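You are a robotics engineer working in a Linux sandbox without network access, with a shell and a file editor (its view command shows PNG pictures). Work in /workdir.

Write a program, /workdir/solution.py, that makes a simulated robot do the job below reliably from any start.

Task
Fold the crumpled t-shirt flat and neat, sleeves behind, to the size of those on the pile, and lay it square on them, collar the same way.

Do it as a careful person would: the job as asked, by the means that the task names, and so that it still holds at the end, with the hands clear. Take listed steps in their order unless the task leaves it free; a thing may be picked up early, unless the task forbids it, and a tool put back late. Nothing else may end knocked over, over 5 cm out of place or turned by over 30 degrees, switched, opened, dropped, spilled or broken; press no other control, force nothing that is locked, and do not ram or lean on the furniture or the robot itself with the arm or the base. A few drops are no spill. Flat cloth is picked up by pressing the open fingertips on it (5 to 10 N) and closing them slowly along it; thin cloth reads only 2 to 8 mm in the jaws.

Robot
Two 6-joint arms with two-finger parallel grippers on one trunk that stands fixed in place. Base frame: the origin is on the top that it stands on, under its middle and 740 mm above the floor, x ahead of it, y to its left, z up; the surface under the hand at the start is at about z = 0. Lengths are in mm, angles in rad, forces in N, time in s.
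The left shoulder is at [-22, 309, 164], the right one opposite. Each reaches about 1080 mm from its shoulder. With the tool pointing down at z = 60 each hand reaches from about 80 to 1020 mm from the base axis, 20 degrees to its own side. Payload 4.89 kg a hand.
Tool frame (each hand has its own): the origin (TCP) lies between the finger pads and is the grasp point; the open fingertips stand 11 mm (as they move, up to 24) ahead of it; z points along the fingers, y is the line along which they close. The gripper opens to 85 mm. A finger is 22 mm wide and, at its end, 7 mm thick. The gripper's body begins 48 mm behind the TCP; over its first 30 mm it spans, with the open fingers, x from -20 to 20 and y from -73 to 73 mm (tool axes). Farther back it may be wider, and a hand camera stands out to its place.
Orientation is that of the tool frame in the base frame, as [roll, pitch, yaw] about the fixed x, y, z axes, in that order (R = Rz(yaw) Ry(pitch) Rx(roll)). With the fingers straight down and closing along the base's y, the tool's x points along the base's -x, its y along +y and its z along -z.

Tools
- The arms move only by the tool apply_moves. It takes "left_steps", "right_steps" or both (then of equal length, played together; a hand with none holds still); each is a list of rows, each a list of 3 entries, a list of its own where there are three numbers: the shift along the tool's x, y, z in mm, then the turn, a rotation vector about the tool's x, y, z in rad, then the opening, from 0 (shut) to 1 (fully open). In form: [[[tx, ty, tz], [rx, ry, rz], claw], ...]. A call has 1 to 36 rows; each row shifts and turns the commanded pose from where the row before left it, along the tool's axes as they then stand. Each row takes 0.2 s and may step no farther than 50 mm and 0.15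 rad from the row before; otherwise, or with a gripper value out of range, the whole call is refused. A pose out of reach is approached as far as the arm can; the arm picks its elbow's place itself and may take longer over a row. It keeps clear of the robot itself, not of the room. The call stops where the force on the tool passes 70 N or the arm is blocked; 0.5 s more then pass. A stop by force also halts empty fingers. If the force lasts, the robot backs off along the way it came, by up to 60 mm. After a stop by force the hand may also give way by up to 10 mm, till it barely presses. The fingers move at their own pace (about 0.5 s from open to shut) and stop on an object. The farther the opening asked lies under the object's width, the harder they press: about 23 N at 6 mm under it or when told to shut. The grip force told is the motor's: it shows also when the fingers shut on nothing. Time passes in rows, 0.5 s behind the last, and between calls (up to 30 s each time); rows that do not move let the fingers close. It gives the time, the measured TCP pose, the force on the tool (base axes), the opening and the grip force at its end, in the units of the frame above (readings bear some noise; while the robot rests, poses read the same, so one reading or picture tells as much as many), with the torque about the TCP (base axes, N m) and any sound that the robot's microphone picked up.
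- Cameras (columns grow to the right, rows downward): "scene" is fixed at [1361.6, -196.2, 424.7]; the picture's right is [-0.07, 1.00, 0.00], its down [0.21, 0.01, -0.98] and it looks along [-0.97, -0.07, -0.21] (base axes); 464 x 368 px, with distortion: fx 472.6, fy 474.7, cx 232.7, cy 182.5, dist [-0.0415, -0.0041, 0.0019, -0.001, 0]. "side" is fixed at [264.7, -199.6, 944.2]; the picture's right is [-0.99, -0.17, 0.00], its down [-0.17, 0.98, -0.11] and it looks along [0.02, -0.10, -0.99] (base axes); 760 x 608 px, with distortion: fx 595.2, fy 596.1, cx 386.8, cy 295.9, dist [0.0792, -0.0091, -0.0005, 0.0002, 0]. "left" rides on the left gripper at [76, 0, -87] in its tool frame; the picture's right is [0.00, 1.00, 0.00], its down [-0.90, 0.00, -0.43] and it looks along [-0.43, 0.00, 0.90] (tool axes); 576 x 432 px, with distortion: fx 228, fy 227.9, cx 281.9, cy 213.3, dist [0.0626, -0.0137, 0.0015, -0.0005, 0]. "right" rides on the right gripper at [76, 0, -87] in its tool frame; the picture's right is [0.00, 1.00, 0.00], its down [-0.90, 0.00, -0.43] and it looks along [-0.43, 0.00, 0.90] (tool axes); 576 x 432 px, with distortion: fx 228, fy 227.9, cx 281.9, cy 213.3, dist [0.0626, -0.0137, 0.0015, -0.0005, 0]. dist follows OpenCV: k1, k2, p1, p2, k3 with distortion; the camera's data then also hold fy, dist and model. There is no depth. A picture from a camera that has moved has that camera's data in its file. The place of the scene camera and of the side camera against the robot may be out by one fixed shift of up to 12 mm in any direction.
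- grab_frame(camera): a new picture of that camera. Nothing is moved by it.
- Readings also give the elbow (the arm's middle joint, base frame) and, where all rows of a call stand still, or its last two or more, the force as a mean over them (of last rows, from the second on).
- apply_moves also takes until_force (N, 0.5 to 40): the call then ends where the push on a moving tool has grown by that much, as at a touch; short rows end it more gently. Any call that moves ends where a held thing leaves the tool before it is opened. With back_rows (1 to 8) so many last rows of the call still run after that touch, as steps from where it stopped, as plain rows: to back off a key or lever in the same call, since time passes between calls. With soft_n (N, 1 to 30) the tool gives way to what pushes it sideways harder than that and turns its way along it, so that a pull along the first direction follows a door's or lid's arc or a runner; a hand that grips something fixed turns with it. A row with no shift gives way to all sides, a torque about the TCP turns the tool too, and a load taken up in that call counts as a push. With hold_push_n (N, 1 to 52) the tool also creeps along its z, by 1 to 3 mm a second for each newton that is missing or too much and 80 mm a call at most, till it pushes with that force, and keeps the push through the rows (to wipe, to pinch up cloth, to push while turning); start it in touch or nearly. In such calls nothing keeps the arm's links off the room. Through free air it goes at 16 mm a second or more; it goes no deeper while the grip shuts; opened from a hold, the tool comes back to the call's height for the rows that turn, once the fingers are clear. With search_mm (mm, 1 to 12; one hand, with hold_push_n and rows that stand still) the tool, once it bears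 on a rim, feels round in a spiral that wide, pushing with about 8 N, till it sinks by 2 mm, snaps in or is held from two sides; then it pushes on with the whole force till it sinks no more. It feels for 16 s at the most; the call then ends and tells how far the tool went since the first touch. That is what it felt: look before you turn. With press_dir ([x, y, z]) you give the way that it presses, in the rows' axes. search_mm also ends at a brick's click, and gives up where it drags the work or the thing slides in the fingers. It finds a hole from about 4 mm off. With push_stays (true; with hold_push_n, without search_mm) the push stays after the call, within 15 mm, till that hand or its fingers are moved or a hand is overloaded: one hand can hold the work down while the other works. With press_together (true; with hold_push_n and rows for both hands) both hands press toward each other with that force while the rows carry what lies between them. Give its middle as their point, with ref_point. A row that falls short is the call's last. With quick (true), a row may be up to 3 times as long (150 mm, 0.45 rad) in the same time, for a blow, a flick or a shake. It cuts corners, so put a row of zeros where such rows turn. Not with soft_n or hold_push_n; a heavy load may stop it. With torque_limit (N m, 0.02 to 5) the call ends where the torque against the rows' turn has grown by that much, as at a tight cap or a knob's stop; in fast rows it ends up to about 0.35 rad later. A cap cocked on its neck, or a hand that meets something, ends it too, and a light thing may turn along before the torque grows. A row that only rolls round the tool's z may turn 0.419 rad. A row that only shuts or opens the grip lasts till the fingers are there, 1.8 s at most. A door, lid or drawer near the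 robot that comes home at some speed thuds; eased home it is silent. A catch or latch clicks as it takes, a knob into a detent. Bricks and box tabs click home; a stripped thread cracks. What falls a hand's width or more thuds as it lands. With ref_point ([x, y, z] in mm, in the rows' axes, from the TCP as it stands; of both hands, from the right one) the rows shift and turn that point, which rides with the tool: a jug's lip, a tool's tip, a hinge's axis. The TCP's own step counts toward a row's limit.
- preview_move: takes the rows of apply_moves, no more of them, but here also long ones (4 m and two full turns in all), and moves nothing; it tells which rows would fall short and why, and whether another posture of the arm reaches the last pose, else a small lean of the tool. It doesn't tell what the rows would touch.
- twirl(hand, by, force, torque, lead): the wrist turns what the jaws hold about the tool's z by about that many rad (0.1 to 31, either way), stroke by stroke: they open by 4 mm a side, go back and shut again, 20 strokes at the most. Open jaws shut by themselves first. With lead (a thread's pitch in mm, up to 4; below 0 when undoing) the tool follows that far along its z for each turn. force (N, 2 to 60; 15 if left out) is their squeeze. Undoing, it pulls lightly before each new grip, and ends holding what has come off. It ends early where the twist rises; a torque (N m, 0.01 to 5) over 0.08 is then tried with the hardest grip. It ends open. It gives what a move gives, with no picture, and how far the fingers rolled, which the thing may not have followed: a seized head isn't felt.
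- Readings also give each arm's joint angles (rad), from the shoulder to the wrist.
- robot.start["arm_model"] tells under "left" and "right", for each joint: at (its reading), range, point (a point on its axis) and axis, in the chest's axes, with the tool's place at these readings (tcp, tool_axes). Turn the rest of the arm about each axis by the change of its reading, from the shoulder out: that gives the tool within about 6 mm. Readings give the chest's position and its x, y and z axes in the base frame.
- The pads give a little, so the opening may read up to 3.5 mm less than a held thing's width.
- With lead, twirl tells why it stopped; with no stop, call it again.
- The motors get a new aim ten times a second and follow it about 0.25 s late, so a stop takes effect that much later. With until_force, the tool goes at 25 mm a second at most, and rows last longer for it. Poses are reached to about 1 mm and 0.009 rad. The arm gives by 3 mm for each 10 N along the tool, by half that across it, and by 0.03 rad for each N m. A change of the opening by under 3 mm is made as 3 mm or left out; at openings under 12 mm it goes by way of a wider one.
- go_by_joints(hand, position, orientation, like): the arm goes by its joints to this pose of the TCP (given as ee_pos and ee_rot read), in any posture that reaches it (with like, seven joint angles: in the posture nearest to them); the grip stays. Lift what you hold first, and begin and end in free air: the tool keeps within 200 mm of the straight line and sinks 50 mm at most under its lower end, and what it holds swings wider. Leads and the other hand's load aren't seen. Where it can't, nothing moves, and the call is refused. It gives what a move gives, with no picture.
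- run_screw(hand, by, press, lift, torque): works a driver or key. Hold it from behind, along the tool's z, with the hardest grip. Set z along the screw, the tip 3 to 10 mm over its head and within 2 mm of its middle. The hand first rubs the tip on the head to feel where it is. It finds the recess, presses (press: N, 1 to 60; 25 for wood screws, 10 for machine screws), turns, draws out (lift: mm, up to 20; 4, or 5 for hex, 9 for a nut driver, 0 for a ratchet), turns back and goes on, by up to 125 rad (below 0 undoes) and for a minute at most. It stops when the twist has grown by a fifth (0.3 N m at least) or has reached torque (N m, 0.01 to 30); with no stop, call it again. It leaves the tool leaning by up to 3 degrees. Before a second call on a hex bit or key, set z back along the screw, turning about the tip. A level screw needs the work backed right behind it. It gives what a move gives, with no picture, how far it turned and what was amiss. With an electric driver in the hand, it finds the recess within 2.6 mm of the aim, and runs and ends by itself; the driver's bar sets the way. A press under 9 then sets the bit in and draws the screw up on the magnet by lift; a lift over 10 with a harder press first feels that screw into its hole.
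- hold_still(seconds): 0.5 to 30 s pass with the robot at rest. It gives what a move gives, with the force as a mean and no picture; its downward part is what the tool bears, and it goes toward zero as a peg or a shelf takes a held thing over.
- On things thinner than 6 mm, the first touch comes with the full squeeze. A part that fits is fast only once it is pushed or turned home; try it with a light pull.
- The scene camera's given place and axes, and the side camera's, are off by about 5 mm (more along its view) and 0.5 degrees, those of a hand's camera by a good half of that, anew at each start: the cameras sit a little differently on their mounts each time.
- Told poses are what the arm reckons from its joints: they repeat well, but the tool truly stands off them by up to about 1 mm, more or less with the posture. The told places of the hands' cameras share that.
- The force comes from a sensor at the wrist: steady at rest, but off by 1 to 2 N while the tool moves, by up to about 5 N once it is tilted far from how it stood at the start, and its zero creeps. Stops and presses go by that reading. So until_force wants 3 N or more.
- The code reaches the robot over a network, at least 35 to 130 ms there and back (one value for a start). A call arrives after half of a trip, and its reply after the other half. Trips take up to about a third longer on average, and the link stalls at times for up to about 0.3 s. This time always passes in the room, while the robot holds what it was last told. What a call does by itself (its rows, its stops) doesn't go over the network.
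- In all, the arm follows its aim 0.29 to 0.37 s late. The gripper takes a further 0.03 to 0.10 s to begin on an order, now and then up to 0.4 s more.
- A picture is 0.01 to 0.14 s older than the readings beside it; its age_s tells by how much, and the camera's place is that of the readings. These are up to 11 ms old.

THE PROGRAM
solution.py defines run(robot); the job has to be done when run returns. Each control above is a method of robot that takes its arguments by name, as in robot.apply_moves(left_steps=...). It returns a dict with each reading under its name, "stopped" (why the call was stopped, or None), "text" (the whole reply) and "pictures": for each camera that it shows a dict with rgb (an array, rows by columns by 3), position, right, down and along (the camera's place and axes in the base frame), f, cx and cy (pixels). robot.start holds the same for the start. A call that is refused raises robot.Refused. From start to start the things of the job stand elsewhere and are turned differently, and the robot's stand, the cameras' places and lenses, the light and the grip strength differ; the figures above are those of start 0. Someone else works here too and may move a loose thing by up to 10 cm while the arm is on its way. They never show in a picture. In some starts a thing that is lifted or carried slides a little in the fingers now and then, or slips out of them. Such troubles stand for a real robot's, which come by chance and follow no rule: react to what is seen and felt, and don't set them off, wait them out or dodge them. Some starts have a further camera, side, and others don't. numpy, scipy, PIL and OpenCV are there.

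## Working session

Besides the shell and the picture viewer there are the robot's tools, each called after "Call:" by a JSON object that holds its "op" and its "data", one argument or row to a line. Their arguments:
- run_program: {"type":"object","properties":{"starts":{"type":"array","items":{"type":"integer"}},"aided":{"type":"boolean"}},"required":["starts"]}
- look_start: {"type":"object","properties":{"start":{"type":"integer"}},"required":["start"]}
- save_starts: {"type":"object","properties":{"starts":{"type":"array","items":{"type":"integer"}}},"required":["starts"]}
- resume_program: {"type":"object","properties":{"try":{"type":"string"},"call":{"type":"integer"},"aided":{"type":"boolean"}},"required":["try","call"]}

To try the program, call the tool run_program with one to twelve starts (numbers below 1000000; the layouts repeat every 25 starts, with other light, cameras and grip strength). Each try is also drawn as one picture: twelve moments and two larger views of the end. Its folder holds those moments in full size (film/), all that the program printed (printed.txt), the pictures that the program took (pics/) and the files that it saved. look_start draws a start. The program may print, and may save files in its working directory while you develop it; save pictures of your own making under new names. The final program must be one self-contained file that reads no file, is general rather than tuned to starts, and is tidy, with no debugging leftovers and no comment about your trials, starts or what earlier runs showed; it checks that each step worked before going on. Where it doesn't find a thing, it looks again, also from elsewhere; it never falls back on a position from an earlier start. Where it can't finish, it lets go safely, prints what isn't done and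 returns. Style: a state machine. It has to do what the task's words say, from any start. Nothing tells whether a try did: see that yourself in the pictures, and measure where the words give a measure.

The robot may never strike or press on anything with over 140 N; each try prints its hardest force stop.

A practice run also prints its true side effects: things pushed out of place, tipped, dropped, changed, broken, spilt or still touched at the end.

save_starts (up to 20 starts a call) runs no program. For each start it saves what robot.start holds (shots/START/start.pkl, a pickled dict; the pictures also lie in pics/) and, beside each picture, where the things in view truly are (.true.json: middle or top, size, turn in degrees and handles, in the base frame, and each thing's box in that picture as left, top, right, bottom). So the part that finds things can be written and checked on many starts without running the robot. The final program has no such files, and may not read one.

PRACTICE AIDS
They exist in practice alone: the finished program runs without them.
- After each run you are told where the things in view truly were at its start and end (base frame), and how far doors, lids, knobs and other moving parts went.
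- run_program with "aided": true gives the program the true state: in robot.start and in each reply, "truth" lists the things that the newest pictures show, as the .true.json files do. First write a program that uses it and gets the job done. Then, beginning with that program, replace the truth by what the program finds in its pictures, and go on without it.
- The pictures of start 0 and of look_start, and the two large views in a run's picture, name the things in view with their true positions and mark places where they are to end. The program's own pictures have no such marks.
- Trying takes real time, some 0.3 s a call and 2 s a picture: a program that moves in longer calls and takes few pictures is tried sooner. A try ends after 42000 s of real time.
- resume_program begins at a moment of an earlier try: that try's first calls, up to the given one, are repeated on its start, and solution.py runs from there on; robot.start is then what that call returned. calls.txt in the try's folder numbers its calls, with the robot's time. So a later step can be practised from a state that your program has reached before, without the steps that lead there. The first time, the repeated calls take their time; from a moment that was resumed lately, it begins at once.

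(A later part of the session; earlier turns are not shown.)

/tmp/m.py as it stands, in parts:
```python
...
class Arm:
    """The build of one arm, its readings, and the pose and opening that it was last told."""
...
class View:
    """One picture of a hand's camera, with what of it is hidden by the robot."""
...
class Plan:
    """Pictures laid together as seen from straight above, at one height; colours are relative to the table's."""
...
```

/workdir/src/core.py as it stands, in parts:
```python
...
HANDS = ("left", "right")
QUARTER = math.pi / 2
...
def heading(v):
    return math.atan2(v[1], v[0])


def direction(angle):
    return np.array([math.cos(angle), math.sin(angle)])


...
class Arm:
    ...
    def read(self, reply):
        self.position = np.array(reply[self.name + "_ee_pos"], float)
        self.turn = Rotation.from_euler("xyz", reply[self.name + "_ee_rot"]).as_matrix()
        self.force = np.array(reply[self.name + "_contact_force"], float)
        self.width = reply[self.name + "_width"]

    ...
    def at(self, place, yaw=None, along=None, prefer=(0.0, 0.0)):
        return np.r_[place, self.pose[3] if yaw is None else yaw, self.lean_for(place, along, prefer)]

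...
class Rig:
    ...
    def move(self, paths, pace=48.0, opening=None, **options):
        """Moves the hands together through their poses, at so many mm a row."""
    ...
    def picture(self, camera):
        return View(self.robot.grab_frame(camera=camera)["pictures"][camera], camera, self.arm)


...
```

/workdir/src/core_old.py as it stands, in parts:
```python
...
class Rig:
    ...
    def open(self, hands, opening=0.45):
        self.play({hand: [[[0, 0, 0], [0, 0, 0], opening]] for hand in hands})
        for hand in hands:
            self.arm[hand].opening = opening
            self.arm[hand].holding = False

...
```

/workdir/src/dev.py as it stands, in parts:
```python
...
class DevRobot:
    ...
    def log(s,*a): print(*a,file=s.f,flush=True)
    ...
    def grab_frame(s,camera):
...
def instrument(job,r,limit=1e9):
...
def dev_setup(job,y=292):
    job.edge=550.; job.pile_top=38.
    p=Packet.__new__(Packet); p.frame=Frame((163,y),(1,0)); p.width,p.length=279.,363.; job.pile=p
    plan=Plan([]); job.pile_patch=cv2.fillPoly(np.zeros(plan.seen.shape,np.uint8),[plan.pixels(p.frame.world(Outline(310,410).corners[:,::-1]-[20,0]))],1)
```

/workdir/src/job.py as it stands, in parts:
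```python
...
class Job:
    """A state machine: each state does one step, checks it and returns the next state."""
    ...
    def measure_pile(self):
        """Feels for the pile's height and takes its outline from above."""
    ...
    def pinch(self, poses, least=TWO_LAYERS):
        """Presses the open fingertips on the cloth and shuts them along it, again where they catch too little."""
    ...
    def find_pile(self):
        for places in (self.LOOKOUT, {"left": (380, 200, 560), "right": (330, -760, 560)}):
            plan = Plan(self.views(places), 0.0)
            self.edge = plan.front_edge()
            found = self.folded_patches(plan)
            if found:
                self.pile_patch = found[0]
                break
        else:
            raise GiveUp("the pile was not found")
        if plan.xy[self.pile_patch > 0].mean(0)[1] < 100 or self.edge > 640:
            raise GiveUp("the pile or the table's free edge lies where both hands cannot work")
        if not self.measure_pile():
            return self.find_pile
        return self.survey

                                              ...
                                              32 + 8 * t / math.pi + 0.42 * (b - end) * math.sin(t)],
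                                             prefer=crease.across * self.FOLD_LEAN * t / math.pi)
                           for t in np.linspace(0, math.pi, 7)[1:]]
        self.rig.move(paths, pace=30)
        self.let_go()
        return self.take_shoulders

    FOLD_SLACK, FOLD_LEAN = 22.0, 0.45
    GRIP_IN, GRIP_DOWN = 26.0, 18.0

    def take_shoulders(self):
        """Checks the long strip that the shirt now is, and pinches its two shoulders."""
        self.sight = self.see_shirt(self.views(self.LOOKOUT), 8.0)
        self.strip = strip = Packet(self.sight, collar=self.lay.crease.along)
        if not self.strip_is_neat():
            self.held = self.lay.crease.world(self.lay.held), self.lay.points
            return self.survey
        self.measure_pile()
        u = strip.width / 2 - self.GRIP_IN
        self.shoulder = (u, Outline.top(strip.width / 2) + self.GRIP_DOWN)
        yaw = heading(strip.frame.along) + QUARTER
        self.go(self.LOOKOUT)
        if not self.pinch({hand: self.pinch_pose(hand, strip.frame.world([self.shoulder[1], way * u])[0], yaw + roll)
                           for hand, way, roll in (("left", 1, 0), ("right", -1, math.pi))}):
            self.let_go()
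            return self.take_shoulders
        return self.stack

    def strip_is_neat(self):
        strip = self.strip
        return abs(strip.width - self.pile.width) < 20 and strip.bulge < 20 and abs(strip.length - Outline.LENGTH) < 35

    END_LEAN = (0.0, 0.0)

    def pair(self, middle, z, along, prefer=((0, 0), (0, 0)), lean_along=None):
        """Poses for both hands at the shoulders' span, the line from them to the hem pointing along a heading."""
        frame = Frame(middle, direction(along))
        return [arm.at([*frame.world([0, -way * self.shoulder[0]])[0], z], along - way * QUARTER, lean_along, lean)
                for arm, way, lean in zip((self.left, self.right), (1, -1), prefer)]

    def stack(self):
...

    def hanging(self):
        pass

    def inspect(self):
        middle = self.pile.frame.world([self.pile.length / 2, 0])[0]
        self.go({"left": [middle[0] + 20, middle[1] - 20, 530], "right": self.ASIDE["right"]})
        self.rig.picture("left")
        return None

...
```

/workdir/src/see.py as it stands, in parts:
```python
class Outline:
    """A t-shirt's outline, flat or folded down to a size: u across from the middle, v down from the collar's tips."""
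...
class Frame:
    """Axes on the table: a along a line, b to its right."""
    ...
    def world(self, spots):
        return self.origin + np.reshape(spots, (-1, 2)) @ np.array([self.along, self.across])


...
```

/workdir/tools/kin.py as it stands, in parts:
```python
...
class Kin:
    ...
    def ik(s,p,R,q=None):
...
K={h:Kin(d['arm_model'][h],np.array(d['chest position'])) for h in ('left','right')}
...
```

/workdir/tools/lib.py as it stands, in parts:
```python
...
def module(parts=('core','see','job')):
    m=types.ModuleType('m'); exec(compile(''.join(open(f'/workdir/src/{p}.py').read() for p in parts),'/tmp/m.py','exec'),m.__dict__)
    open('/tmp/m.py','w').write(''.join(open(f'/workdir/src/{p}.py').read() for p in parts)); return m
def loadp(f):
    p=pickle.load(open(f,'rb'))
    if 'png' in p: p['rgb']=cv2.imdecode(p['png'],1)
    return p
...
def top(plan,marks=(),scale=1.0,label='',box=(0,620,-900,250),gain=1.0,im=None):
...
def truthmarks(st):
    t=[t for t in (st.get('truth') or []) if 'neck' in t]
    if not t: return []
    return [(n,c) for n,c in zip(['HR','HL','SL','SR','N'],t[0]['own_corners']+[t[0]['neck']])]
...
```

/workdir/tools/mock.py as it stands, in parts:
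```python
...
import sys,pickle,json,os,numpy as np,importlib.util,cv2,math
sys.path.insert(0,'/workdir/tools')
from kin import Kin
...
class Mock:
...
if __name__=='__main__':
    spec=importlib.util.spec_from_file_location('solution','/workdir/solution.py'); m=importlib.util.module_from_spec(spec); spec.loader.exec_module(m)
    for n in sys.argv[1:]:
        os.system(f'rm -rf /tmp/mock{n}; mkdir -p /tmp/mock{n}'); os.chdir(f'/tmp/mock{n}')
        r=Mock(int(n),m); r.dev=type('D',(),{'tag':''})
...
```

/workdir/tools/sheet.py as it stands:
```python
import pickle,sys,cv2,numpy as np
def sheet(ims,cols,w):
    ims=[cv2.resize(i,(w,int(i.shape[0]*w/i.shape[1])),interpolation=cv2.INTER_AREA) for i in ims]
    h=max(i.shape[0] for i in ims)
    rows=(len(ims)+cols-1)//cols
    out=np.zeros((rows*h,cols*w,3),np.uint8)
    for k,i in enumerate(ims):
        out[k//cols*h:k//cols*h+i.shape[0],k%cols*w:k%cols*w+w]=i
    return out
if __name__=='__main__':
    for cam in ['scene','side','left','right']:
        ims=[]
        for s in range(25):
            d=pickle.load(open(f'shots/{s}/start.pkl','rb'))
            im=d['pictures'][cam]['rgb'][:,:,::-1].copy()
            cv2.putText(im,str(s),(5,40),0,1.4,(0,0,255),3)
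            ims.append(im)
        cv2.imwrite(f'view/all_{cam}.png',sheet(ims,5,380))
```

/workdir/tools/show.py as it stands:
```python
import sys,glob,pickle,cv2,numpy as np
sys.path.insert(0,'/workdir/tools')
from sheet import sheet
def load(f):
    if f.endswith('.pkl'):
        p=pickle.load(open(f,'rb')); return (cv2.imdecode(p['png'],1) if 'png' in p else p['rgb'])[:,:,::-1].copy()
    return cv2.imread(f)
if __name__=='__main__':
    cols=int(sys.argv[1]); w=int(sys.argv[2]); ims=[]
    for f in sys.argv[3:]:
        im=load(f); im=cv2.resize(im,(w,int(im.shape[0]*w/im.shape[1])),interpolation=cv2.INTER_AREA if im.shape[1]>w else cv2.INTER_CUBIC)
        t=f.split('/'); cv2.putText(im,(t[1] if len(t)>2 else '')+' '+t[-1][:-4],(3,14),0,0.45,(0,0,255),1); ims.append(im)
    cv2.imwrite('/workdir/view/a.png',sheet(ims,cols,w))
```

```bash
cd /workdir; d=$(ls -dt runs/* | head -1); echo $d; cut -c1-200 $d/log.txt; python3 tools/show.py 3 620 $d/v0[2-9].jpg $d/*fold_far*.pkl $d/*stack*scene.pkl $d/*inspect*.pkl
```

```text
runs/012_start12
Tue Dec 29 03:15:08 2026
-- survey at call 0
#1 pic 1 left survey ([[530, -415, 5], [295, -743, 2], [513, -555, 11], [179, -40, 22], [400, -207, 2]], 0.53)
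#2 pic 2 right survey ([[530, -415, 5], [295, -743, 2], [513, -555, 11], [179, -40, 22], [400, -207, 2]], 0.53)
   halves [[0.92, 72.0, 312.0], [0.89, 46.0, 290.0]]
   1 t=51.7 survey>take_side mis 0.25 lw False up True cr 339 382
-- take_side at call 2
#3 [   35] t=55.6 take_side n=12  L[449 -331 29] w35.6 F[0.2 0.1 0.4] R[321 -684 30] w35.6 F[-0.1 1.3 0.1] 
#4 [  305] t=61.4 take_side n=9 push L[449 -332 27] w2.9 F[-1.4 1.2 7.1] R[321 -684 27] w2.9 F[-1.4 -0.3 6.1] 
-- spread at call 4
#5 [  437] t=64.3 spread n=10  L[606 -42 567] w2.9 F[-0.3 -2.1 -1.3] R[606 -620 567] w2.9 F[-0.2 0.6 -0.6] 
#6 [  473] t=65.3 spread n=1  L[605 -18 566] w2.9 F[-0.1 -4.9 -1.2] R[606 -644 567] w2.9 F[0.8 2.8 -0.9] 
#7 [  641] t=69.8 spread n=19  L[119 -50 35] w2.9 F[1.0 -1.9 0.5] R[206 -663 35] w2.9 F[0.4 3.0 0.5] 
#8 [  664] t=70.9 spread n=1  L[119 -50 34] w36.1 F[0.3 -0.2 -0.1] R[206 -664 34] w35.6 F[0.2 1.0 -0.2] 
-- survey at call 8
#9 [  705] t=74.0 survey n=11  L[300 -80 557] w36.1 F[-0.2 0.2 -0.2] R[330 -582 557] w35.6 F[-0.6 0.6 -0.4] 
#10 pic 3 left survey ([[529, -648, 14], [229, -645, 1], [322, -150, 5], [572, -101, -40], [228, -20, 2]], 0.74)
#11 pic 4 right survey ([[529, -648, 14], [229, -645, 1], [322, -150, 5], [572, -101, -40], [228, -20, 2]], 0.74)
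   halves [[0.0, 146.0, 353.0], [0.0, 146.0, 353.0]]
   2 t=74.0 survey>fold_far_side mis 0.21 lw True up False cr 147 145
-- fold_far_side at call 11
#12 [  727] t=77.5 fold_far_side n=10  L[526 -101 27] w36.1 F[-0.2 0.0 0.0] R[518 -619 28] w35.6 F[0.1 0.0 0.4] 
#13 [  986] t=85.6 fold_far_side n=9 push L[526 -102 26] w2.9 F[0.4 0.2 6.5] R[519 -620 27] w5.9 F[-1.6 1.2 7.5] 
#14 [ 1103] t=89.3 fold_far_side n=15  L[283 -121 37] w2.9 F[0.2 -1.2 -0.1] R[370 -631 38] w3.3 F[1.0 -1.5 1.1] 
#15 pic 5 right fold_far_side ([[380, -655, 34], [230, -645, 1], [333, -152, 5], [340, -96, 18], [242, -21, 2]], 0.53)
#16 pic 6 left fold_far_side ([[380, -656, 34], [230, -645, 1], [333, -152, 5], [340, -96, 18], [242, -21, 2]], 0.53)
#17 pic 7 scene fold_far_side ([[380, -656, 34], [230, -645, 1], [333, -152, 5], [340, -96, 18], [242, -21, 2]], 0.53)
#18 [ 1141] t=90.7 fold_far_side n=1  L[283 -120 37] w35.6 F[0.2 -1.3 -0.8] R[370 -631 39] w36.1 F[1.3 -1.8 1.0] 
-- take_shoulders at call 18
#19 [ 1192] t=93.4 take_shoulders n=9  L[301 -81 557] w35.6 F[-0.1 0.2 -0.8] R[330 -581 558] w36.1 F[-0.1 -0.2 -0.9] 
#20 pic 8 left take_shoulders ([[360, -658, 17], [230, -645, 1], [333, -152, 5], [343, -94, 15], [242, -21, 2]], 0.53)
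#21 pic 9 right take_shoulders ([[360, -658, 17], [230, -645, 1], [333, -152, 5], [343, -94, 15], [242, -21, 2]], 0.53)
#22 [ 1197] t=94.7 take_shoulders n=1  L[301 -81 557] w35.6 F[0.1 0.0 -0.8] R[330 -582 558] w36.1 F[0.0 -0.3 -1.2] 
#23 [ 1240] t=98.9 take_shoulders n=17  L[142 -66 28] w36.1 F[-0.2 -0.3 2.0] R[367 -48 30] w36.1 F[-0.3 0.8 -0.1] 
#24 [ 1547] t=106.8 take_shoulders n=9 push L[142 -66 28] w4.0 F[0.1 -1.4 7.0] R[368 -48 28] w4.0 F[0.0 0.9 7.6] 
   3 t=106.8 take_shoulders>stack w 279 l 665 bulge 13 mis 4.5
   pile [[344. 292.]] 0.0 279 363 top 38.0 edge 550.0
-- stack at call 24
#25 [ 1726] t=111.9 stack n=20  L[244 405 672] w3.5 F[0.2 -0.1 -0.7] R[243 176 674] w3.5 F[-1.2 -0.7 0.4] 
#26 pic 10 right stack ([[229, 266, 50], [195, 327, 43], [230, 324, 460], [188, 217, 531], [298, 321, 610]], 0.08)
#27 pic 11 left stack ([[231, 268, 50], [195, 327, 43], [231, 323, 461], [187, 219, 531], [298, 321, 610]], 0.08)
#28 pic 12 scene stack ([[230, 266, 50], [195, 327, 43], [236, 325, 460], [187, 220, 531], [299, 321, 610]], 0.08)
#29 [ 1904] t=115.7 stack n=14  L[550 406 351] w3.5 F[-0.1 -0.3 -0.3] R[550 177 352] w3.5 F[-0.2 0.8 -0.7] 
#30 pic 13 right stack ([[204, 271, 57], [191, 336, 41], [532, 328, 140], [489, 232, 196], [594, 311, 297]], 0.32)
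#31 pic 14 left stack ([[203, 271, 57], [191, 336, 41], [532, 328, 140], [493, 233, 195], [595, 311, 298]], 0.33)
#32 pic 15 scene stack ([[203, 271, 57], [191, 336, 41], [532, 329, 140], [493, 229, 194], [595, 311, 297]], 0.32)
#33 [ 2075] t=119.9 stack n=16  L[230 407 79] w3.5 F[0.1 0.5 1.0] R[230 178 80] w3.5 F[-0.4 0.2 2.6] 
#34 pic 16 right stack ([[199, 273, 51], [190, 339, 41], [349, 305, 50], [282, 221, 54], [253, 318, 86]], 0.24)
#35 pic 17 left stack ([[199, 272, 51], [190, 339, 41], [349, 305, 50], [282, 221, 54], [253, 318, 86]], 0.24)
#36 pic 18 scene stack ([[199, 272, 51], [190, 339, 41], [349, 305, 50], [282, 221, 54], [253, 318, 86]], 0.24)
#37 [ 2155] t=121.7 stack n=1  L[230 407 80] w35.2 F[-1.4 0.7 1.7] R[230 178 79] w35.6 F[-1.3 0.3 1.0] 
-- inspect at call 37
#38 [ 2242] t=125.7 inspect n=11  L[364 272 528] w35.6 F[0.2 0.1 -0.6] R[380 -642 325] w35.6 F[0.5 0.7 0.3] 
#39 pic 19 left inspect ([[200, 272, 51], [188, 345, 41], [349, 306, 50], [284, 221, 55], [260, 317, 76]], 0.24)
#40 pic 20 scene inspect ([[200, 272, 51], [188, 345, 41], [349, 306, 50], [284, 221, 55], [260, 317, 76]], 0.24)
Tue Dec 29 03:52:33 2026
```

View /workdir/view/a.png

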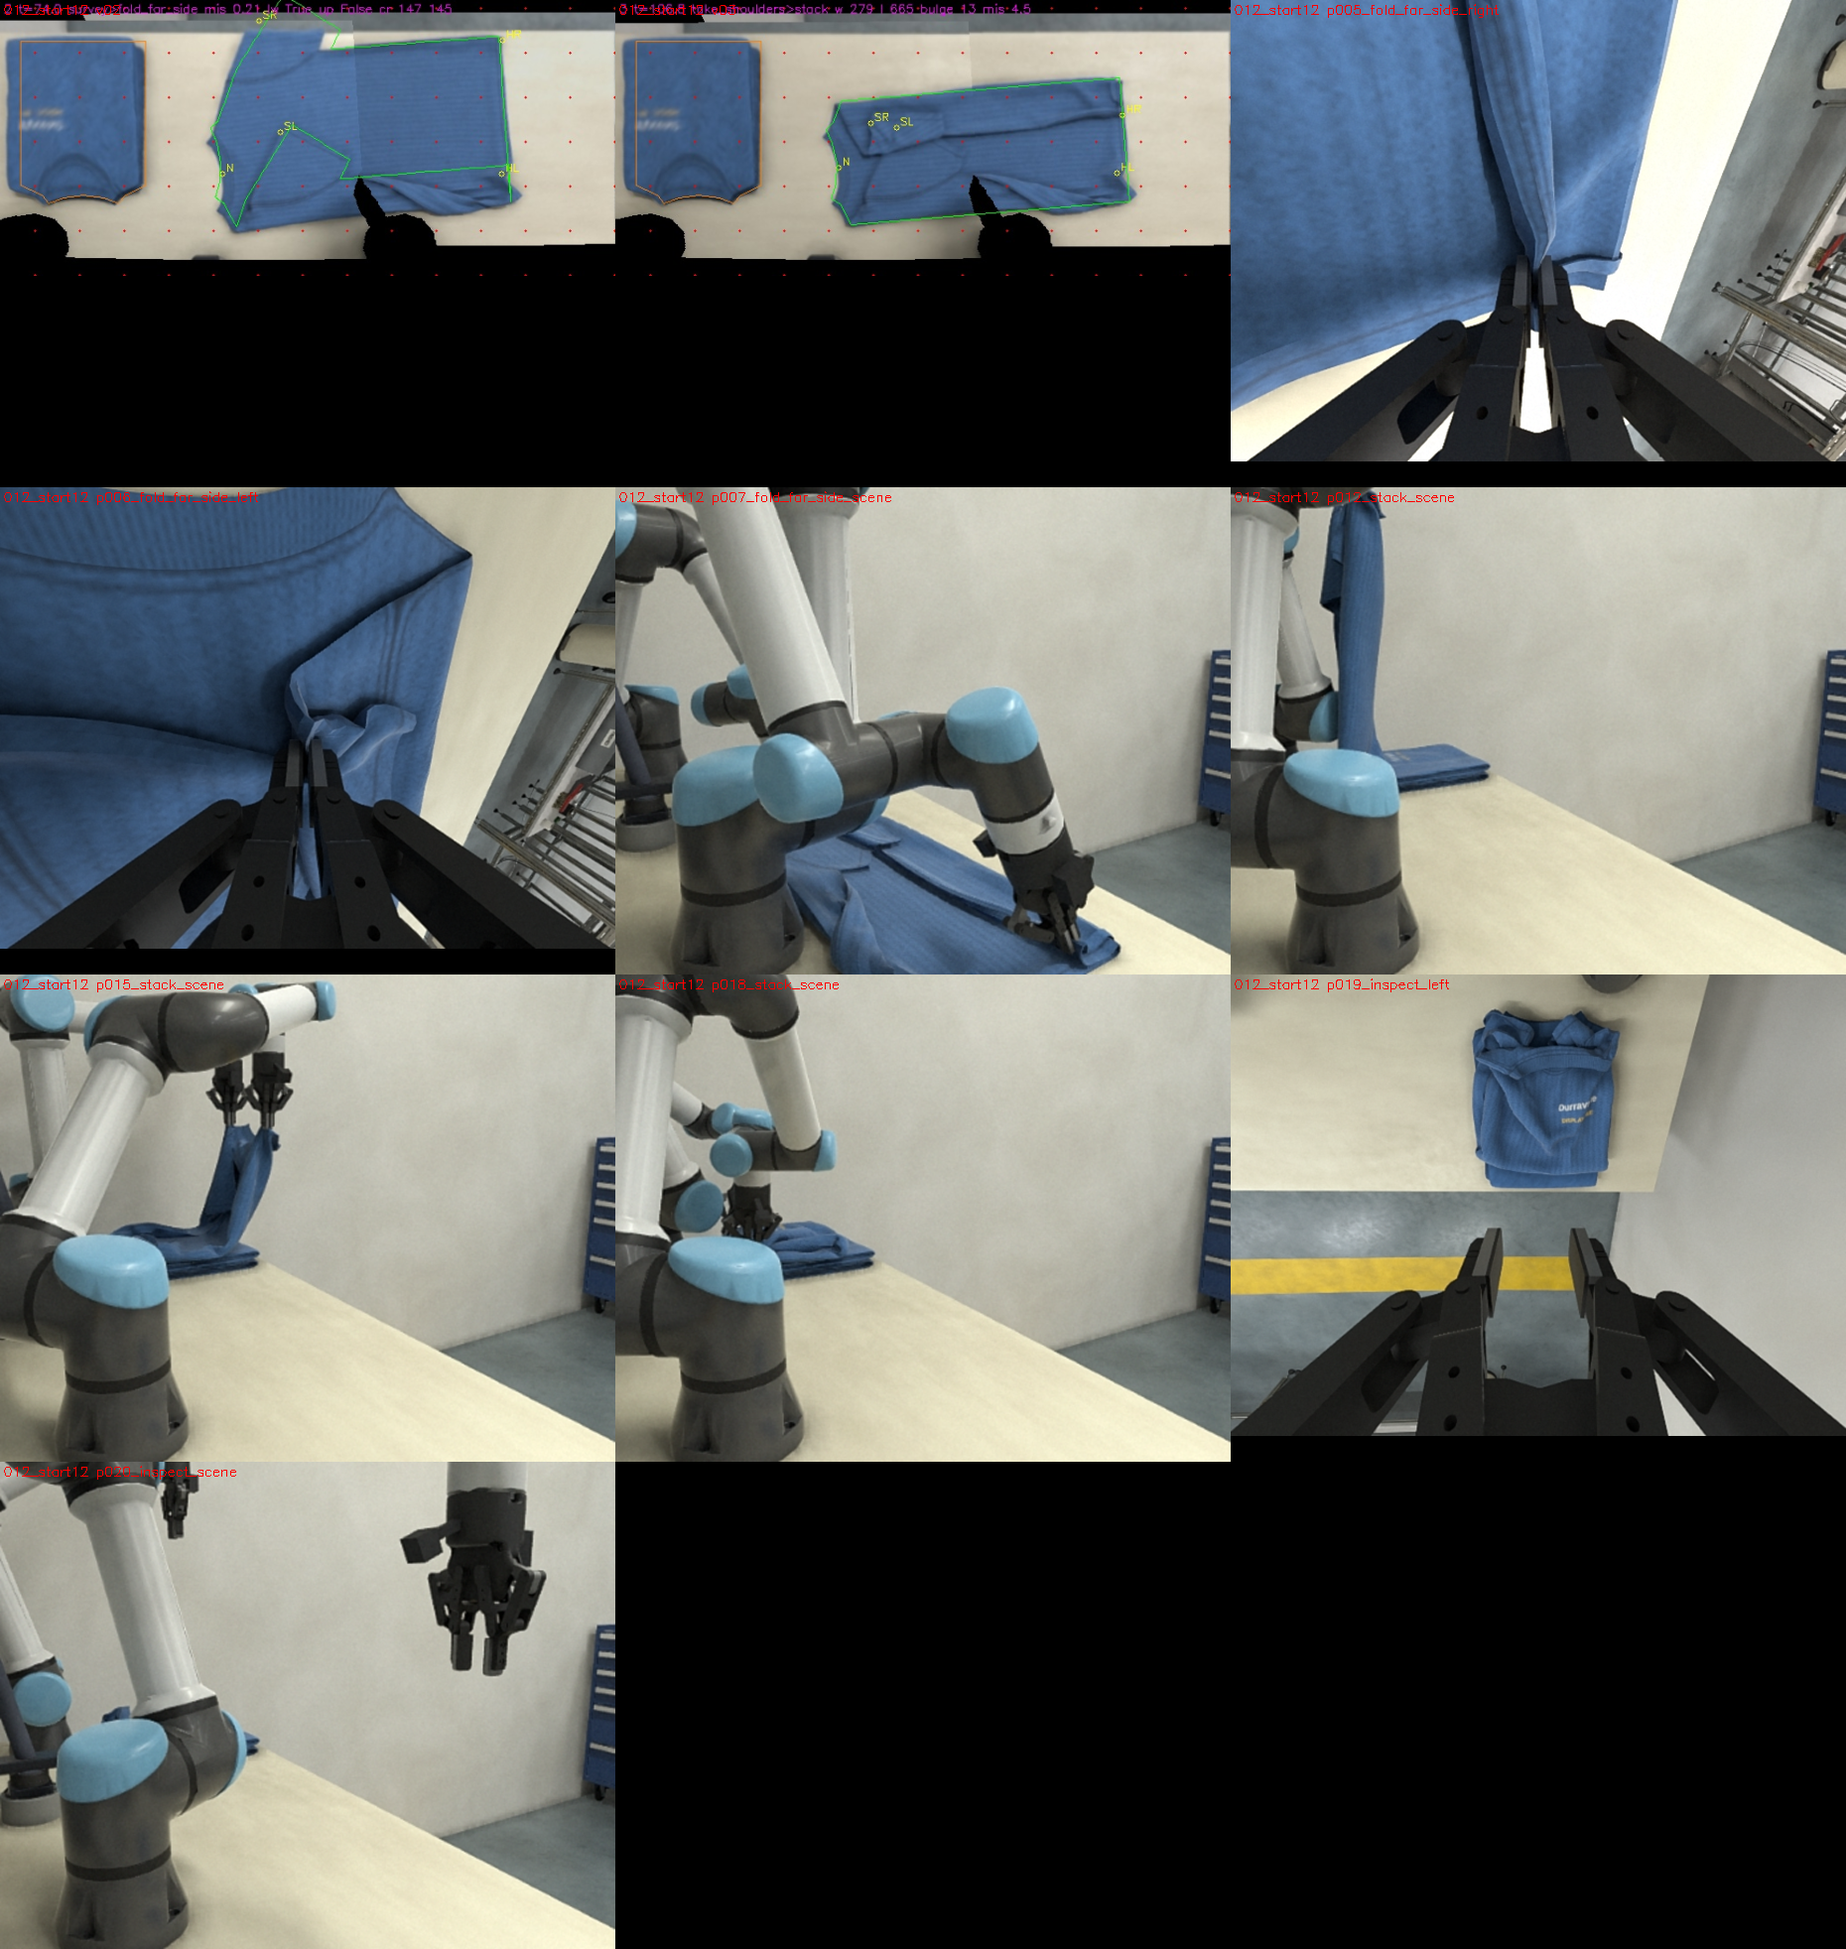

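```bash
cd /workdir; cat > tools/z.py <<'E'
import sys; sys.path.insert(0,'tools')
from lib import *
m=module(); d=pickle.load(open('shots/0/start.pkl','rb'))
def V(f):
    p=loadp(f); st={**d,**p['state']}; v=m.View(p,p['camera'],{h:m.Arm(h,st) for h in m.HANDS}); v.state=st; return v
def G(run,*ns): return [V(glob.glob(f'runs/{run}/p{n:03d}*')[0]) for n in ns]
def crop(f,box,scale):
    im=loadp(glob.glob(f)[0])['rgb'][box[1]:box[3],box[0]:box[2],::-1]; return cv2.resize(im,None,fx=scale,fy=scale,interpolation=cv2.INTER_CUBIC)
E
cat > tools/t14.py <<'E'
from z import *
r='012_start12'
v=G(r,19); a=top(m.Plan(v,55),truthmarks(v[0].state),2.6,box=(110,580,80,500))
v=G(r,8,9); b=top(m.Plan(v,6),truthmarks(v[0].state),2.2,box=(60,520,-740,40))
ims=[a,b]+[crop(f'runs/{r}/p{n:03d}*',(0,0,576,432),1.1) for n in (10,11,13,14,16,17)]
cv2.imwrite('view/a.png',sheet(ims,3,620))
E
python3 tools/t14.py
```

```text
(no output)
```

View /workdir/view/a.png

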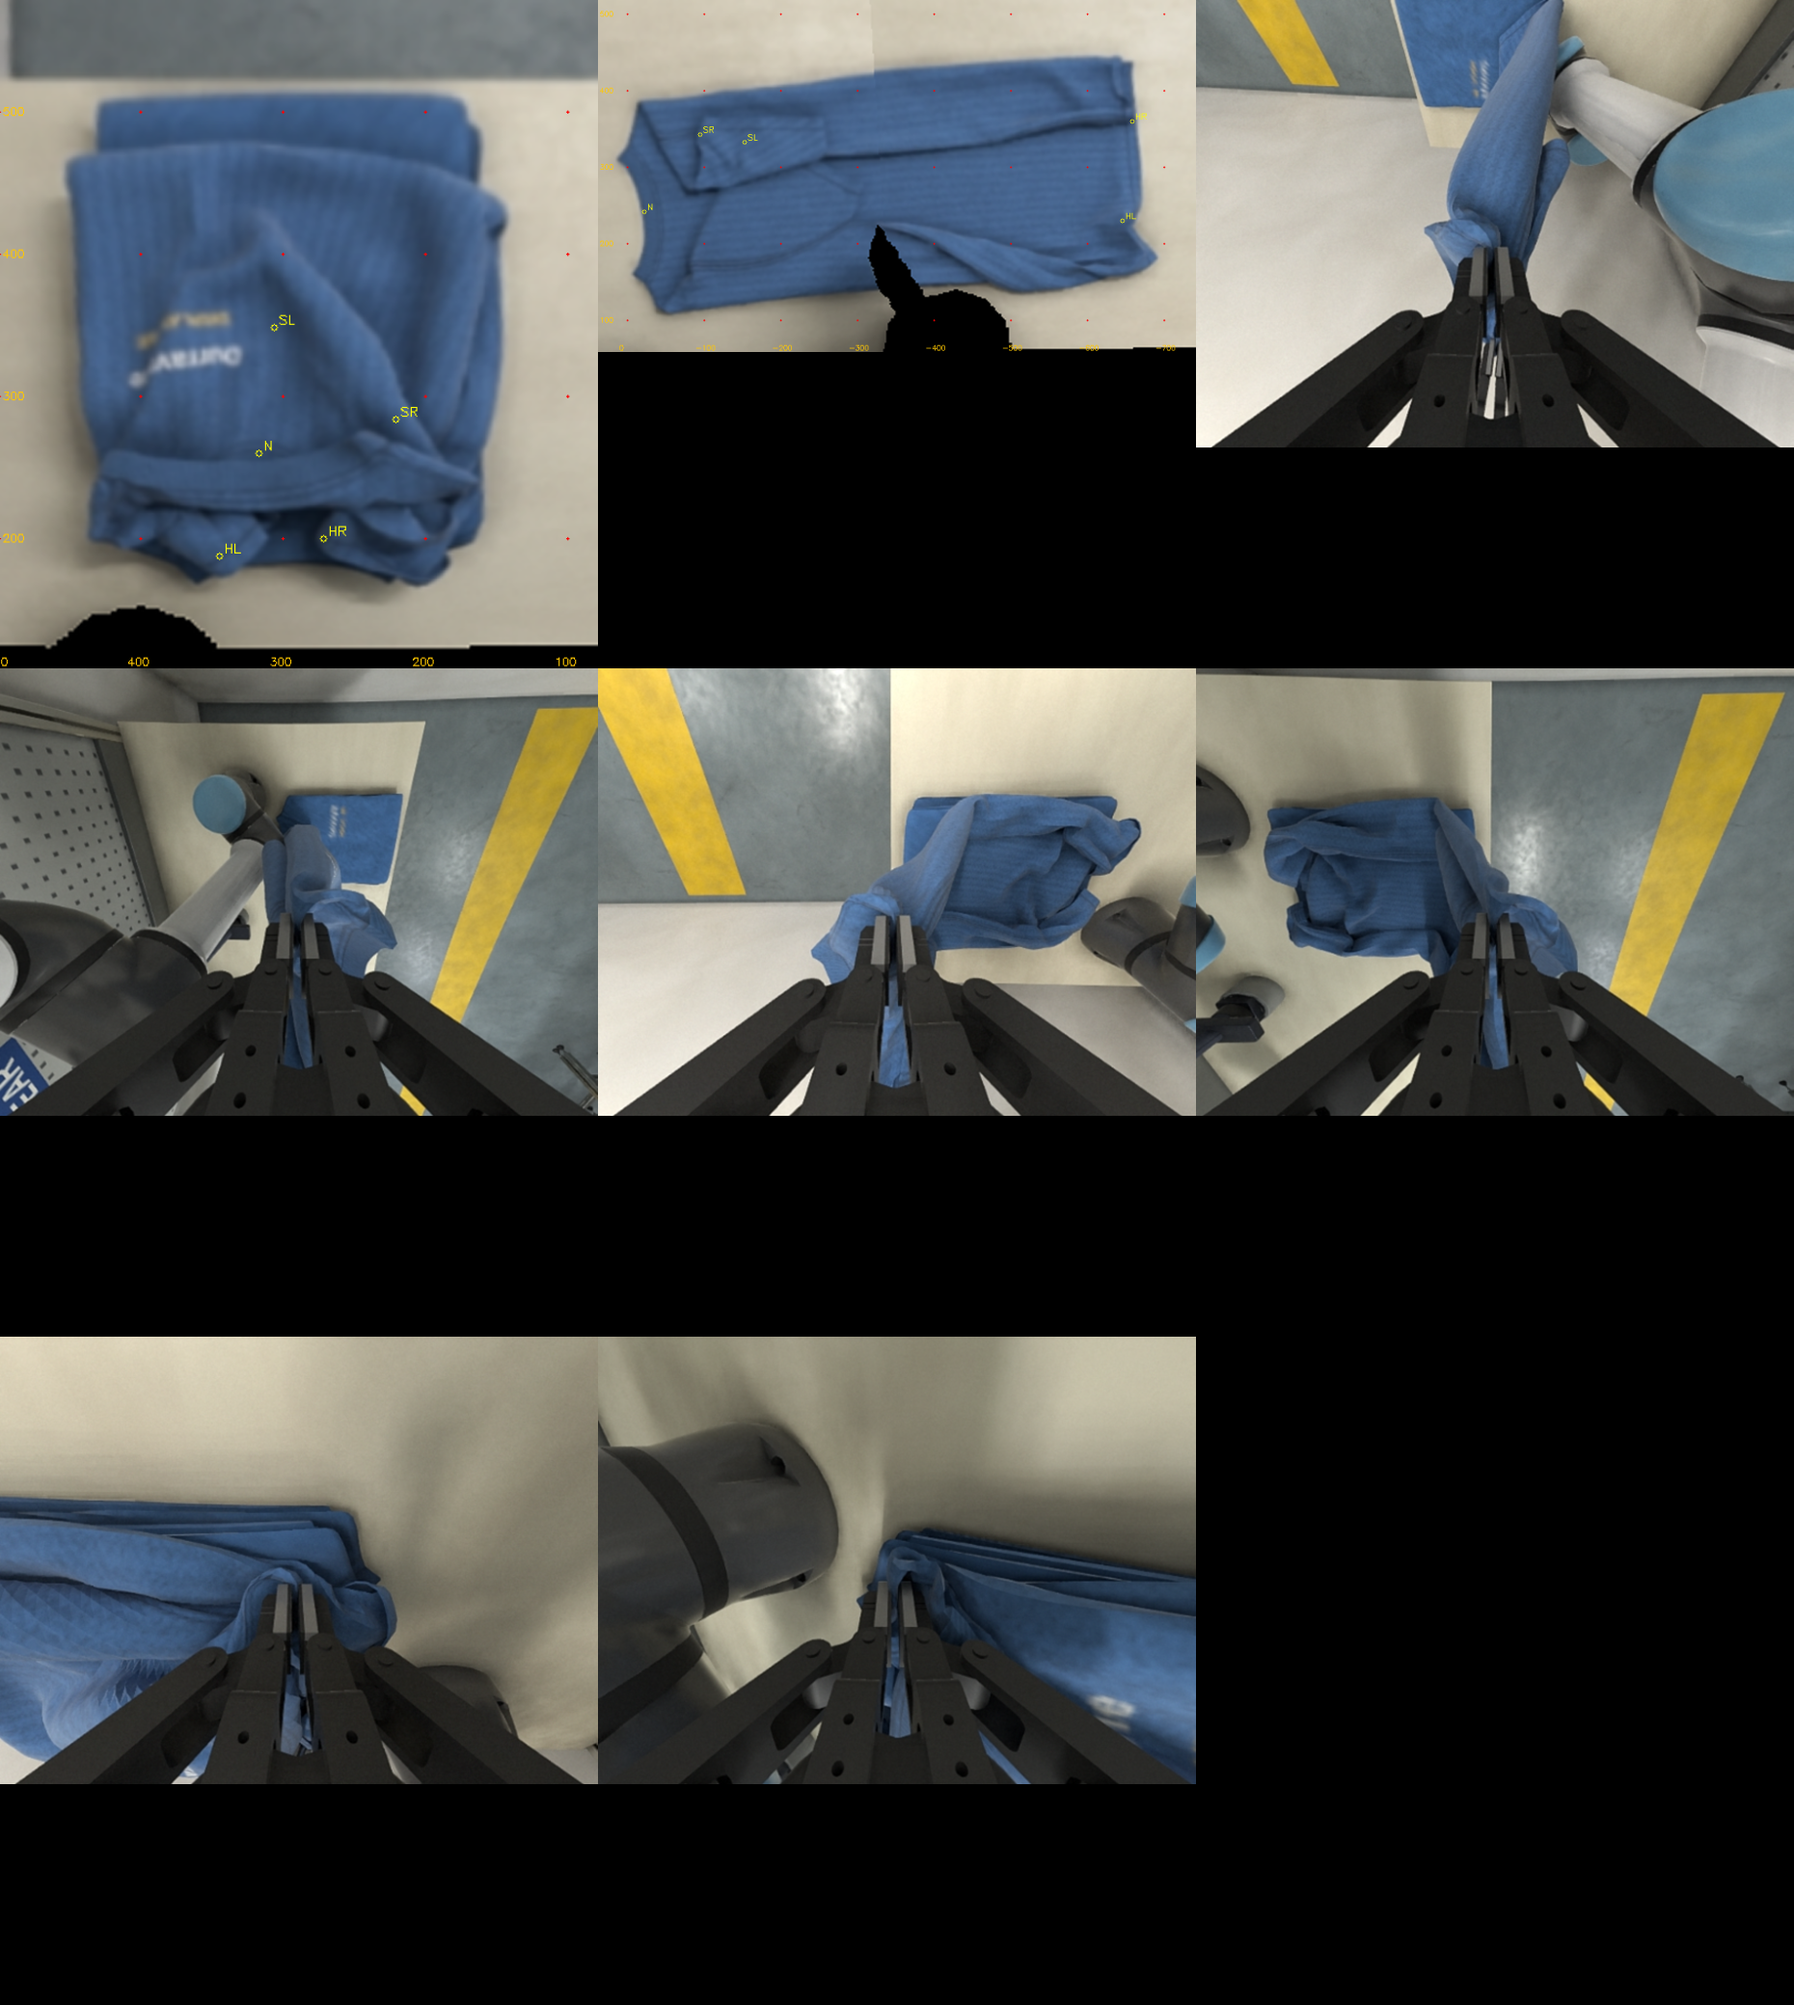

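View /workdir/runs/012_start12/film.png

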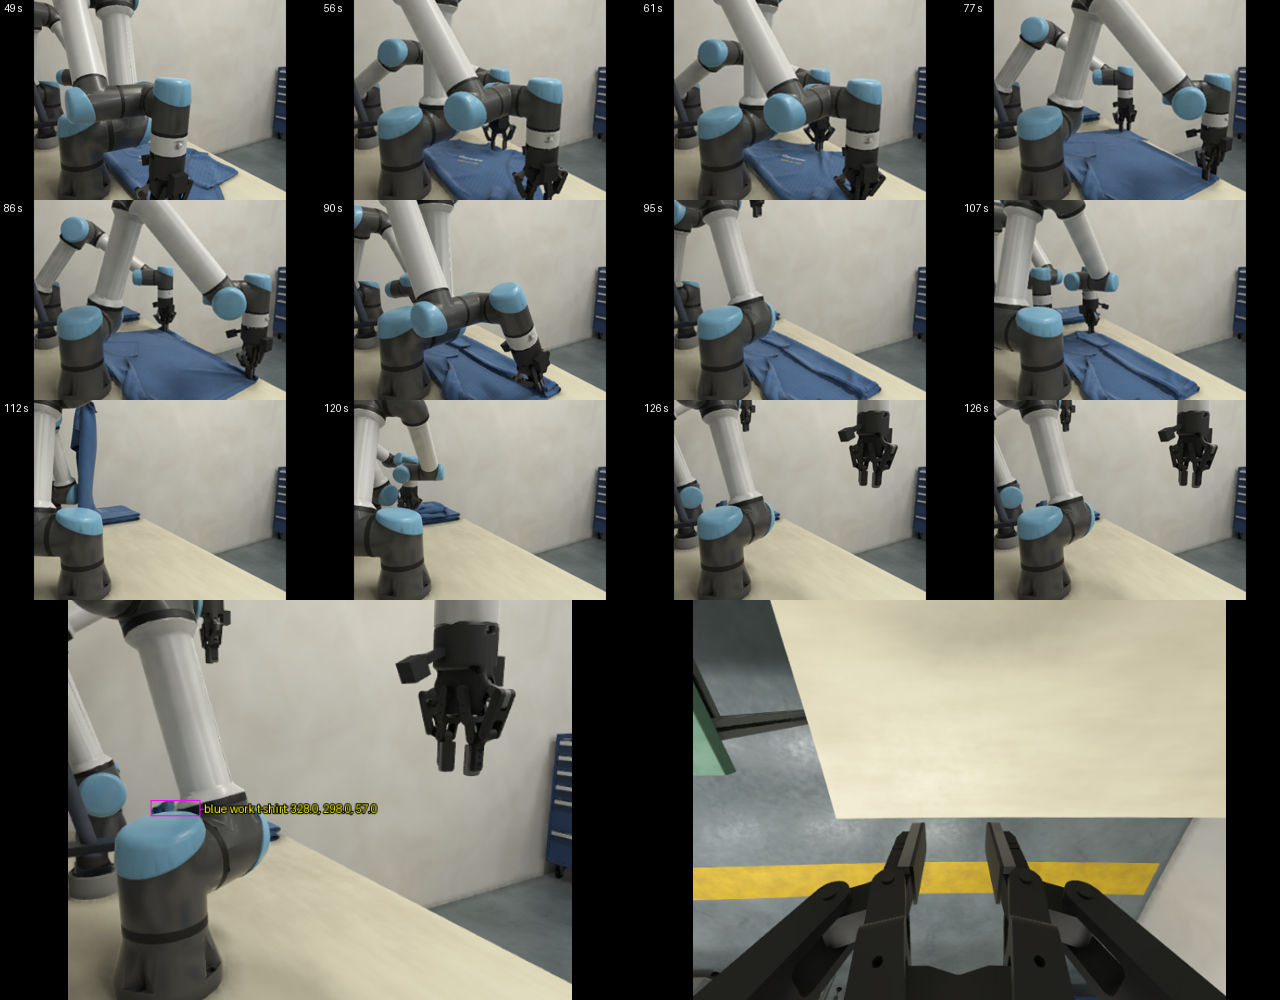

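```bash
cd /workdir; python3 - <<'E'
s=open('src/job.py').read()
s=s.replace("GRIP_IN, GRIP_DOWN = 26.0, 18.0","GRIP_IN, GRIP_DOWN = 15.0, 14.0")
a=s.index('    END_LEAN = '); b=s.index('    def hanging(')
s=s[:a]+'''    def pair(self, middle, z, along, lean=(0.0, 0.0)):
        """Poses for both hands at the ends of the held edge, which lies square to a heading."""
        frame = Frame(middle, direction(along))
        return [arm.at([*frame.world([0, -way * self.half_span])[0], z], along - way * QUARTER, prefer=lean)
                for arm, way in ((self.left, 1), (self.right, -1))]

    def over_pile(self, a, height, lean=(0.0, 0.0)):
        """The pair of poses so far from the pile's collar end and so high over its top."""
        frame = self.pile.frame
        return self.pair(frame.world([a, 0])[0], self.pile_top + height, heading(frame.along), lean)

    def sweep(self, pairs, pace):
        self.rig.move(dict(zip(HANDS, zip(*pairs))), pace=pace)

    def stack(self):
        """Lifts the strip, sets its hem on the pile and lays the rest back over it, collar last."""
        length, along = self.pile.length, heading(self.pile.frame.along)
        start, turn = (self.left.pose[:2] + self.right.pose[:2]) / 2, self.left.pose[3] + QUARTER
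        hang = Outline.LENGTH - self.shoulder[1] + 35
        tuck = Outline.LENGTH - length - 20
        hem = length - tuck
        first = self.pair(start + [40, 0], 150, turn)
        self.half_span += 4
        self.sweep([first, self.pair(start + [90, 20], 380, turn - 0.15),
                    self.pair([370, 70], self.pile_top + hang + 30, (turn + along) / 2), self.over_pile(hem, hang + 30)], [45, 60, 50, 30])
        self.hanging()
        self.sweep([self.over_pile(hem + 5, hang - 10), self.over_pile(hem + 50, hang - 45), self.over_pile(length + 45, hang - tuck - 25)], [20, 20, 30])
        self.hanging()
        radius = length - self.shoulder[1] - 4
        arc = [(t, radius * (1 - 0.08 * math.sin(2 * t))) for t in np.linspace(0, QUARTER, 7)[1:]]
        self.sweep([self.over_pile(length - r * math.sin(t), 38 + r * math.cos(t), (0, 0.2 * t / QUARTER)) for t, r in arc], 35)
        self.let_go()
        return self.inspect

    def restack(self):
        """Hangs the folded shirt from its fold, so that collar and hem fall straight, and lays it down again."""
        length = self.pile.length
        self.half_span = self.pile.width / 2 - 22
        lean = np.array([-0.35, 0.0])
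        self.sweep([self.over_pile(length - 40, 260, lean)], 70)
        if not self.pinch(dict(zip(HANDS, self.over_pile(self.fold_at - 14, 40, lean)))):
            self.let_go()
            return self.inspect
        hang, lean = length + 5, np.array([-0.8, 0.22])
        self.half_span += 3
        self.sweep([self.over_pile(length - 60, 110, 0.7 * lean), self.over_pile(30, hang + 30, lean), self.over_pile(0, hang + 45, lean)], [25, 40, 20])
        self.hanging()
        self.sweep([self.over_pile(0, hang + 25, lean), self.over_pile(45, hang - 5, lean), self.over_pile(length / 2 + 20, hang / 2 + 45, lean)], [20, 15, 25])
        self.hanging()
        self.sweep([self.over_pile(length - 50, 100, lean), self.over_pile(length - 4, 34, lean)], [25, 20])
        self.let_go()
        self.sweep([self.over_pile(length + 45, 70, lean)], 25)
        return self.inspect

'''+s[b:]
s=s.replace('''        self.shoulder = (u, Outline''','''        self.half_span = u
        self.shoulder = (u, Outline''')
s=s.replace('''        self.go(self.LOOKOUT)
        if not self.pinch({hand''','''        if not self.pinch({hand''')
s=s.replace('''        self.measure_pile()
        u = strip''','''        self.measure_pile()
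        self.go(self.LOOKOUT)
        u = strip''')
s=s.replace('''        self.go({"left": [middle[0] + 20, middle[1] - 20, 530], "right": self.ASIDE["right"]})''','''        self.go({"left": [middle[0] + 20, middle[1] - 20, 530], "right": [470, -150, 330]}, None)''')
open('src/job.py','w').write(s)
E
cat > src/e8.py <<'E'

def run(robot):
    r=DevRobot(robot); r.log(time.ctime()); r.limit=175
    job=Job(r); dev_setup(job); rig=job.rig
    for a in rig.arm.values(): a.opening=0.42
    job.lay=type('L',(),{'crease':Frame((0,0),(0,1))})
    go=job.go
    def go1(places,*a,**k):
        if places is not job.LOOKOUT: go(places,*a,**k)
    job.go=go1
    job.strip_is_neat=lambda: True
    job.measure_pile=lambda: True
    def hanging():
        for c in ('right','left','scene'): r.grab_frame(camera=c)
    job.hanging=hanging
    inspect=job.inspect; todo=['restack']
    def inspect2():
        job.go({'left':[365,272,530],'right':[470,-150,330]},None)
        v=rig.picture('left'); r.grab_frame(camera='scene')
        plan=Plan([v],50.); xs=plan.xy[(plan.blue>0)&(np.abs(plan.xy[...,1]-292)<110)&(plan.xy[...,0]<600)][:,0]
        job.fold_at=np.percentile(xs,99)-163; r.log('fold at',job.fold_at)
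        return getattr(job,todo.pop()) if todo else None
    job.inspect=inspect2
    let_go=job.let_go
    def let_go2(*a):
        if r.tag in('restack','stack'): hanging()
        let_go(*a)
    job.let_go=let_go2
    job.recover=lambda: None
    instrument(job,r,limit=62)
    try: job.run(job.take_shoulders)
    except (Enough,GiveUp) as e: r.log('END',repr(e))
    except Exception:
        import traceback; r.log(traceback.format_exc()); print('crash')
    r.log(time.ctime())
E
cat > tools/mock2.py <<'E'
import sys; sys.path.insert(0,'/workdir/tools')
from mock import *
spec=importlib.util.spec_from_file_location('solution','/workdir/solution.py'); m=importlib.util.module_from_spec(spec); spec.loader.exec_module(m)
os.system('rm -rf /tmp/mock; mkdir -p /tmp/mock'); os.chdir('/tmp/mock')
r=Mock(12,m); r.dev=type('D',(),{'tag':''})
for h,p in (('left',(300,-80,560)),('right',(330,-580,560))):
    r.p[h]=np.array(p,float); r.R[h]=np.diag([-1.,1,-1]); r.q[h]=r.K[h].ik(r.p[h],r.R[h])[0]; r.w[h]=36
r.start.update({k:v for k,v in r.rep().items() if k!='pictures'})
u=np.where(abs(G[:,0])>140,np.sign(G[:,0])*280-G[:,0],G[:,0]); r.P=np.array([248,0])+np.outer(G[:,1],[.09,-.996])+np.outer(u,[.996,.09])
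ap=r.apply_moves
def ap2(**kw):
    rep=ap(**kw)
    for h in r.K:
        if h+'_steps' in kw and kw[h+'_steps'][-1][2]==0: rep[h+'_width']=3.3
    return rep
r.apply_moves=ap2; r.cloth=lambda:None
init=m.DevRobot.__init__
def new(self,robot): init(self,robot); robot.dev=self
m.DevRobot.__init__=new
m.run(r); print(open('log.txt').read())
E
cat src/core.py src/see.py src/job.py src/dev.py src/e8.py > solution.py; python3 tools/mock2.py | grep -v " pic " | cut -c1-200
```

```text
  POLE 4 take_shoulders (10, 'left', [133.0, -63.0, 30.0])
  POLE 8 take_shoulders (10, 'left', [133.0, -63.0, 30.0])
  ARMS 23 stack (35, 17, [226.0, 418.0, 101.0], [226.0, 166.0, 101.0])
  ARMS 24 stack (37, 0, [218.0, 418.0, 76.0], [219.0, 166.0, 76.0])
  ARMS 26 inspect (36, 0, [218.0, 418.0, 85.0], [219.0, 166.0, 85.0])
Tue Dec 29 03:58:30 2026
-- take_shoulders at call 0
#3 [    0] t=4.2 take_shoulders n=17  L[133 -64 30] w35.7 F[0.0 0.0 0.0] R[376 -42 30] w35.7 F[0.0 0.0 0.0] 
#4 [    0] t=7.8 take_shoulders n=9 push L[133 -64 30] w3.3 F[0.0 0.0 0.0] R[376 -42 30] w3.3 F[0.0 0.0 0.0] 
   1 t=7.8 take_shoulders>stack w 274 l 655 bulge 3 mis 0.7
   pile [[344. 292.]] 0.0 279 363 top 38.0 edge 550.0
-- stack at call 4
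#5 [    1] t=13.6 stack n=25  L[249 418 712] w3.3 F[0.0 0.0 0.0] R[249 166 712] w3.3 F[0.0 0.0 0.0] 
#9 [    1] t=18.2 stack n=19  L[571 418 380] w3.3 F[0.0 0.0 0.0] R[571 166 380] w3.3 F[0.0 0.0 0.0] 
#13 [    1] t=22.8 stack n=19  L[218 418 76] w3.3 F[0.0 0.0 0.0] R[218 166 76] w3.3 F[0.0 0.0 0.0] 
#17 [    1] t=23.8 stack n=1  L[218 418 76] w35.7 F[0.0 0.0 0.0] R[218 166 76] w35.7 F[0.0 0.0 0.0] 
-- inspect at call 17
#18 [    1] t=26.0 inspect n=7  L[365 272 530] w35.7 F[0.0 0.0 0.0] R[470 -150 330] w35.7 F[0.0 0.0 0.0] 
fold at 359.0
-- restack at call 20
#21 [    1] t=27.8 restack n=5  L[486 410 298] w35.7 F[0.0 0.0 0.0] R[486 174 298] w35.7 F[0.0 0.0 0.0] 
#22 [    1] t=29.6 restack n=5  L[508 410 78] w35.7 F[0.0 0.0 0.0] R[508 174 78] w35.7 F[0.0 0.0 0.0] 
#23 [    1] t=33.2 restack n=9 push L[508 410 78] w3.3 F[0.0 0.0 0.0] R[508 174 78] w3.3 F[0.0 0.0 0.0] 
#24 [    1] t=37.2 restack n=16  L[163 412 451] w3.3 F[0.0 0.0 0.0] R[163 172 451] w3.3 F[0.0 0.0 0.0] 
#28 [    1] t=40.8 restack n=14  L[364 412 267] w3.3 F[0.0 0.0 0.0] R[364 172 267] w3.3 F[0.0 0.0 0.0] 
#32 [    2] t=44.0 restack n=12  L[522 412 72] w3.3 F[0.0 0.0 0.0] R[522 172 72] w3.3 F[0.0 0.0 0.0] 
#36 [    2] t=45.0 restack n=1  L[522 412 72] w35.7 F[0.0 0.0 0.0] R[522 172 72] w35.7 F[0.0 0.0 0.0] 
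#37 [    2] t=46.4 restack n=3  L[571 412 108] w35.7 F[0.0 0.0 0.0] R[571 172 108] w35.7 F[0.0 0.0 0.0] 
-- inspect at call 37
#38 [    2] t=49.0 inspect n=9  L[365 272 530] w35.7 F[0.0 0.0 0.0] R[470 -150 330] w35.7 F[0.0 0.0 0.0] 
fold at 359.0
Tue Dec 29 03:58:32 2026
```

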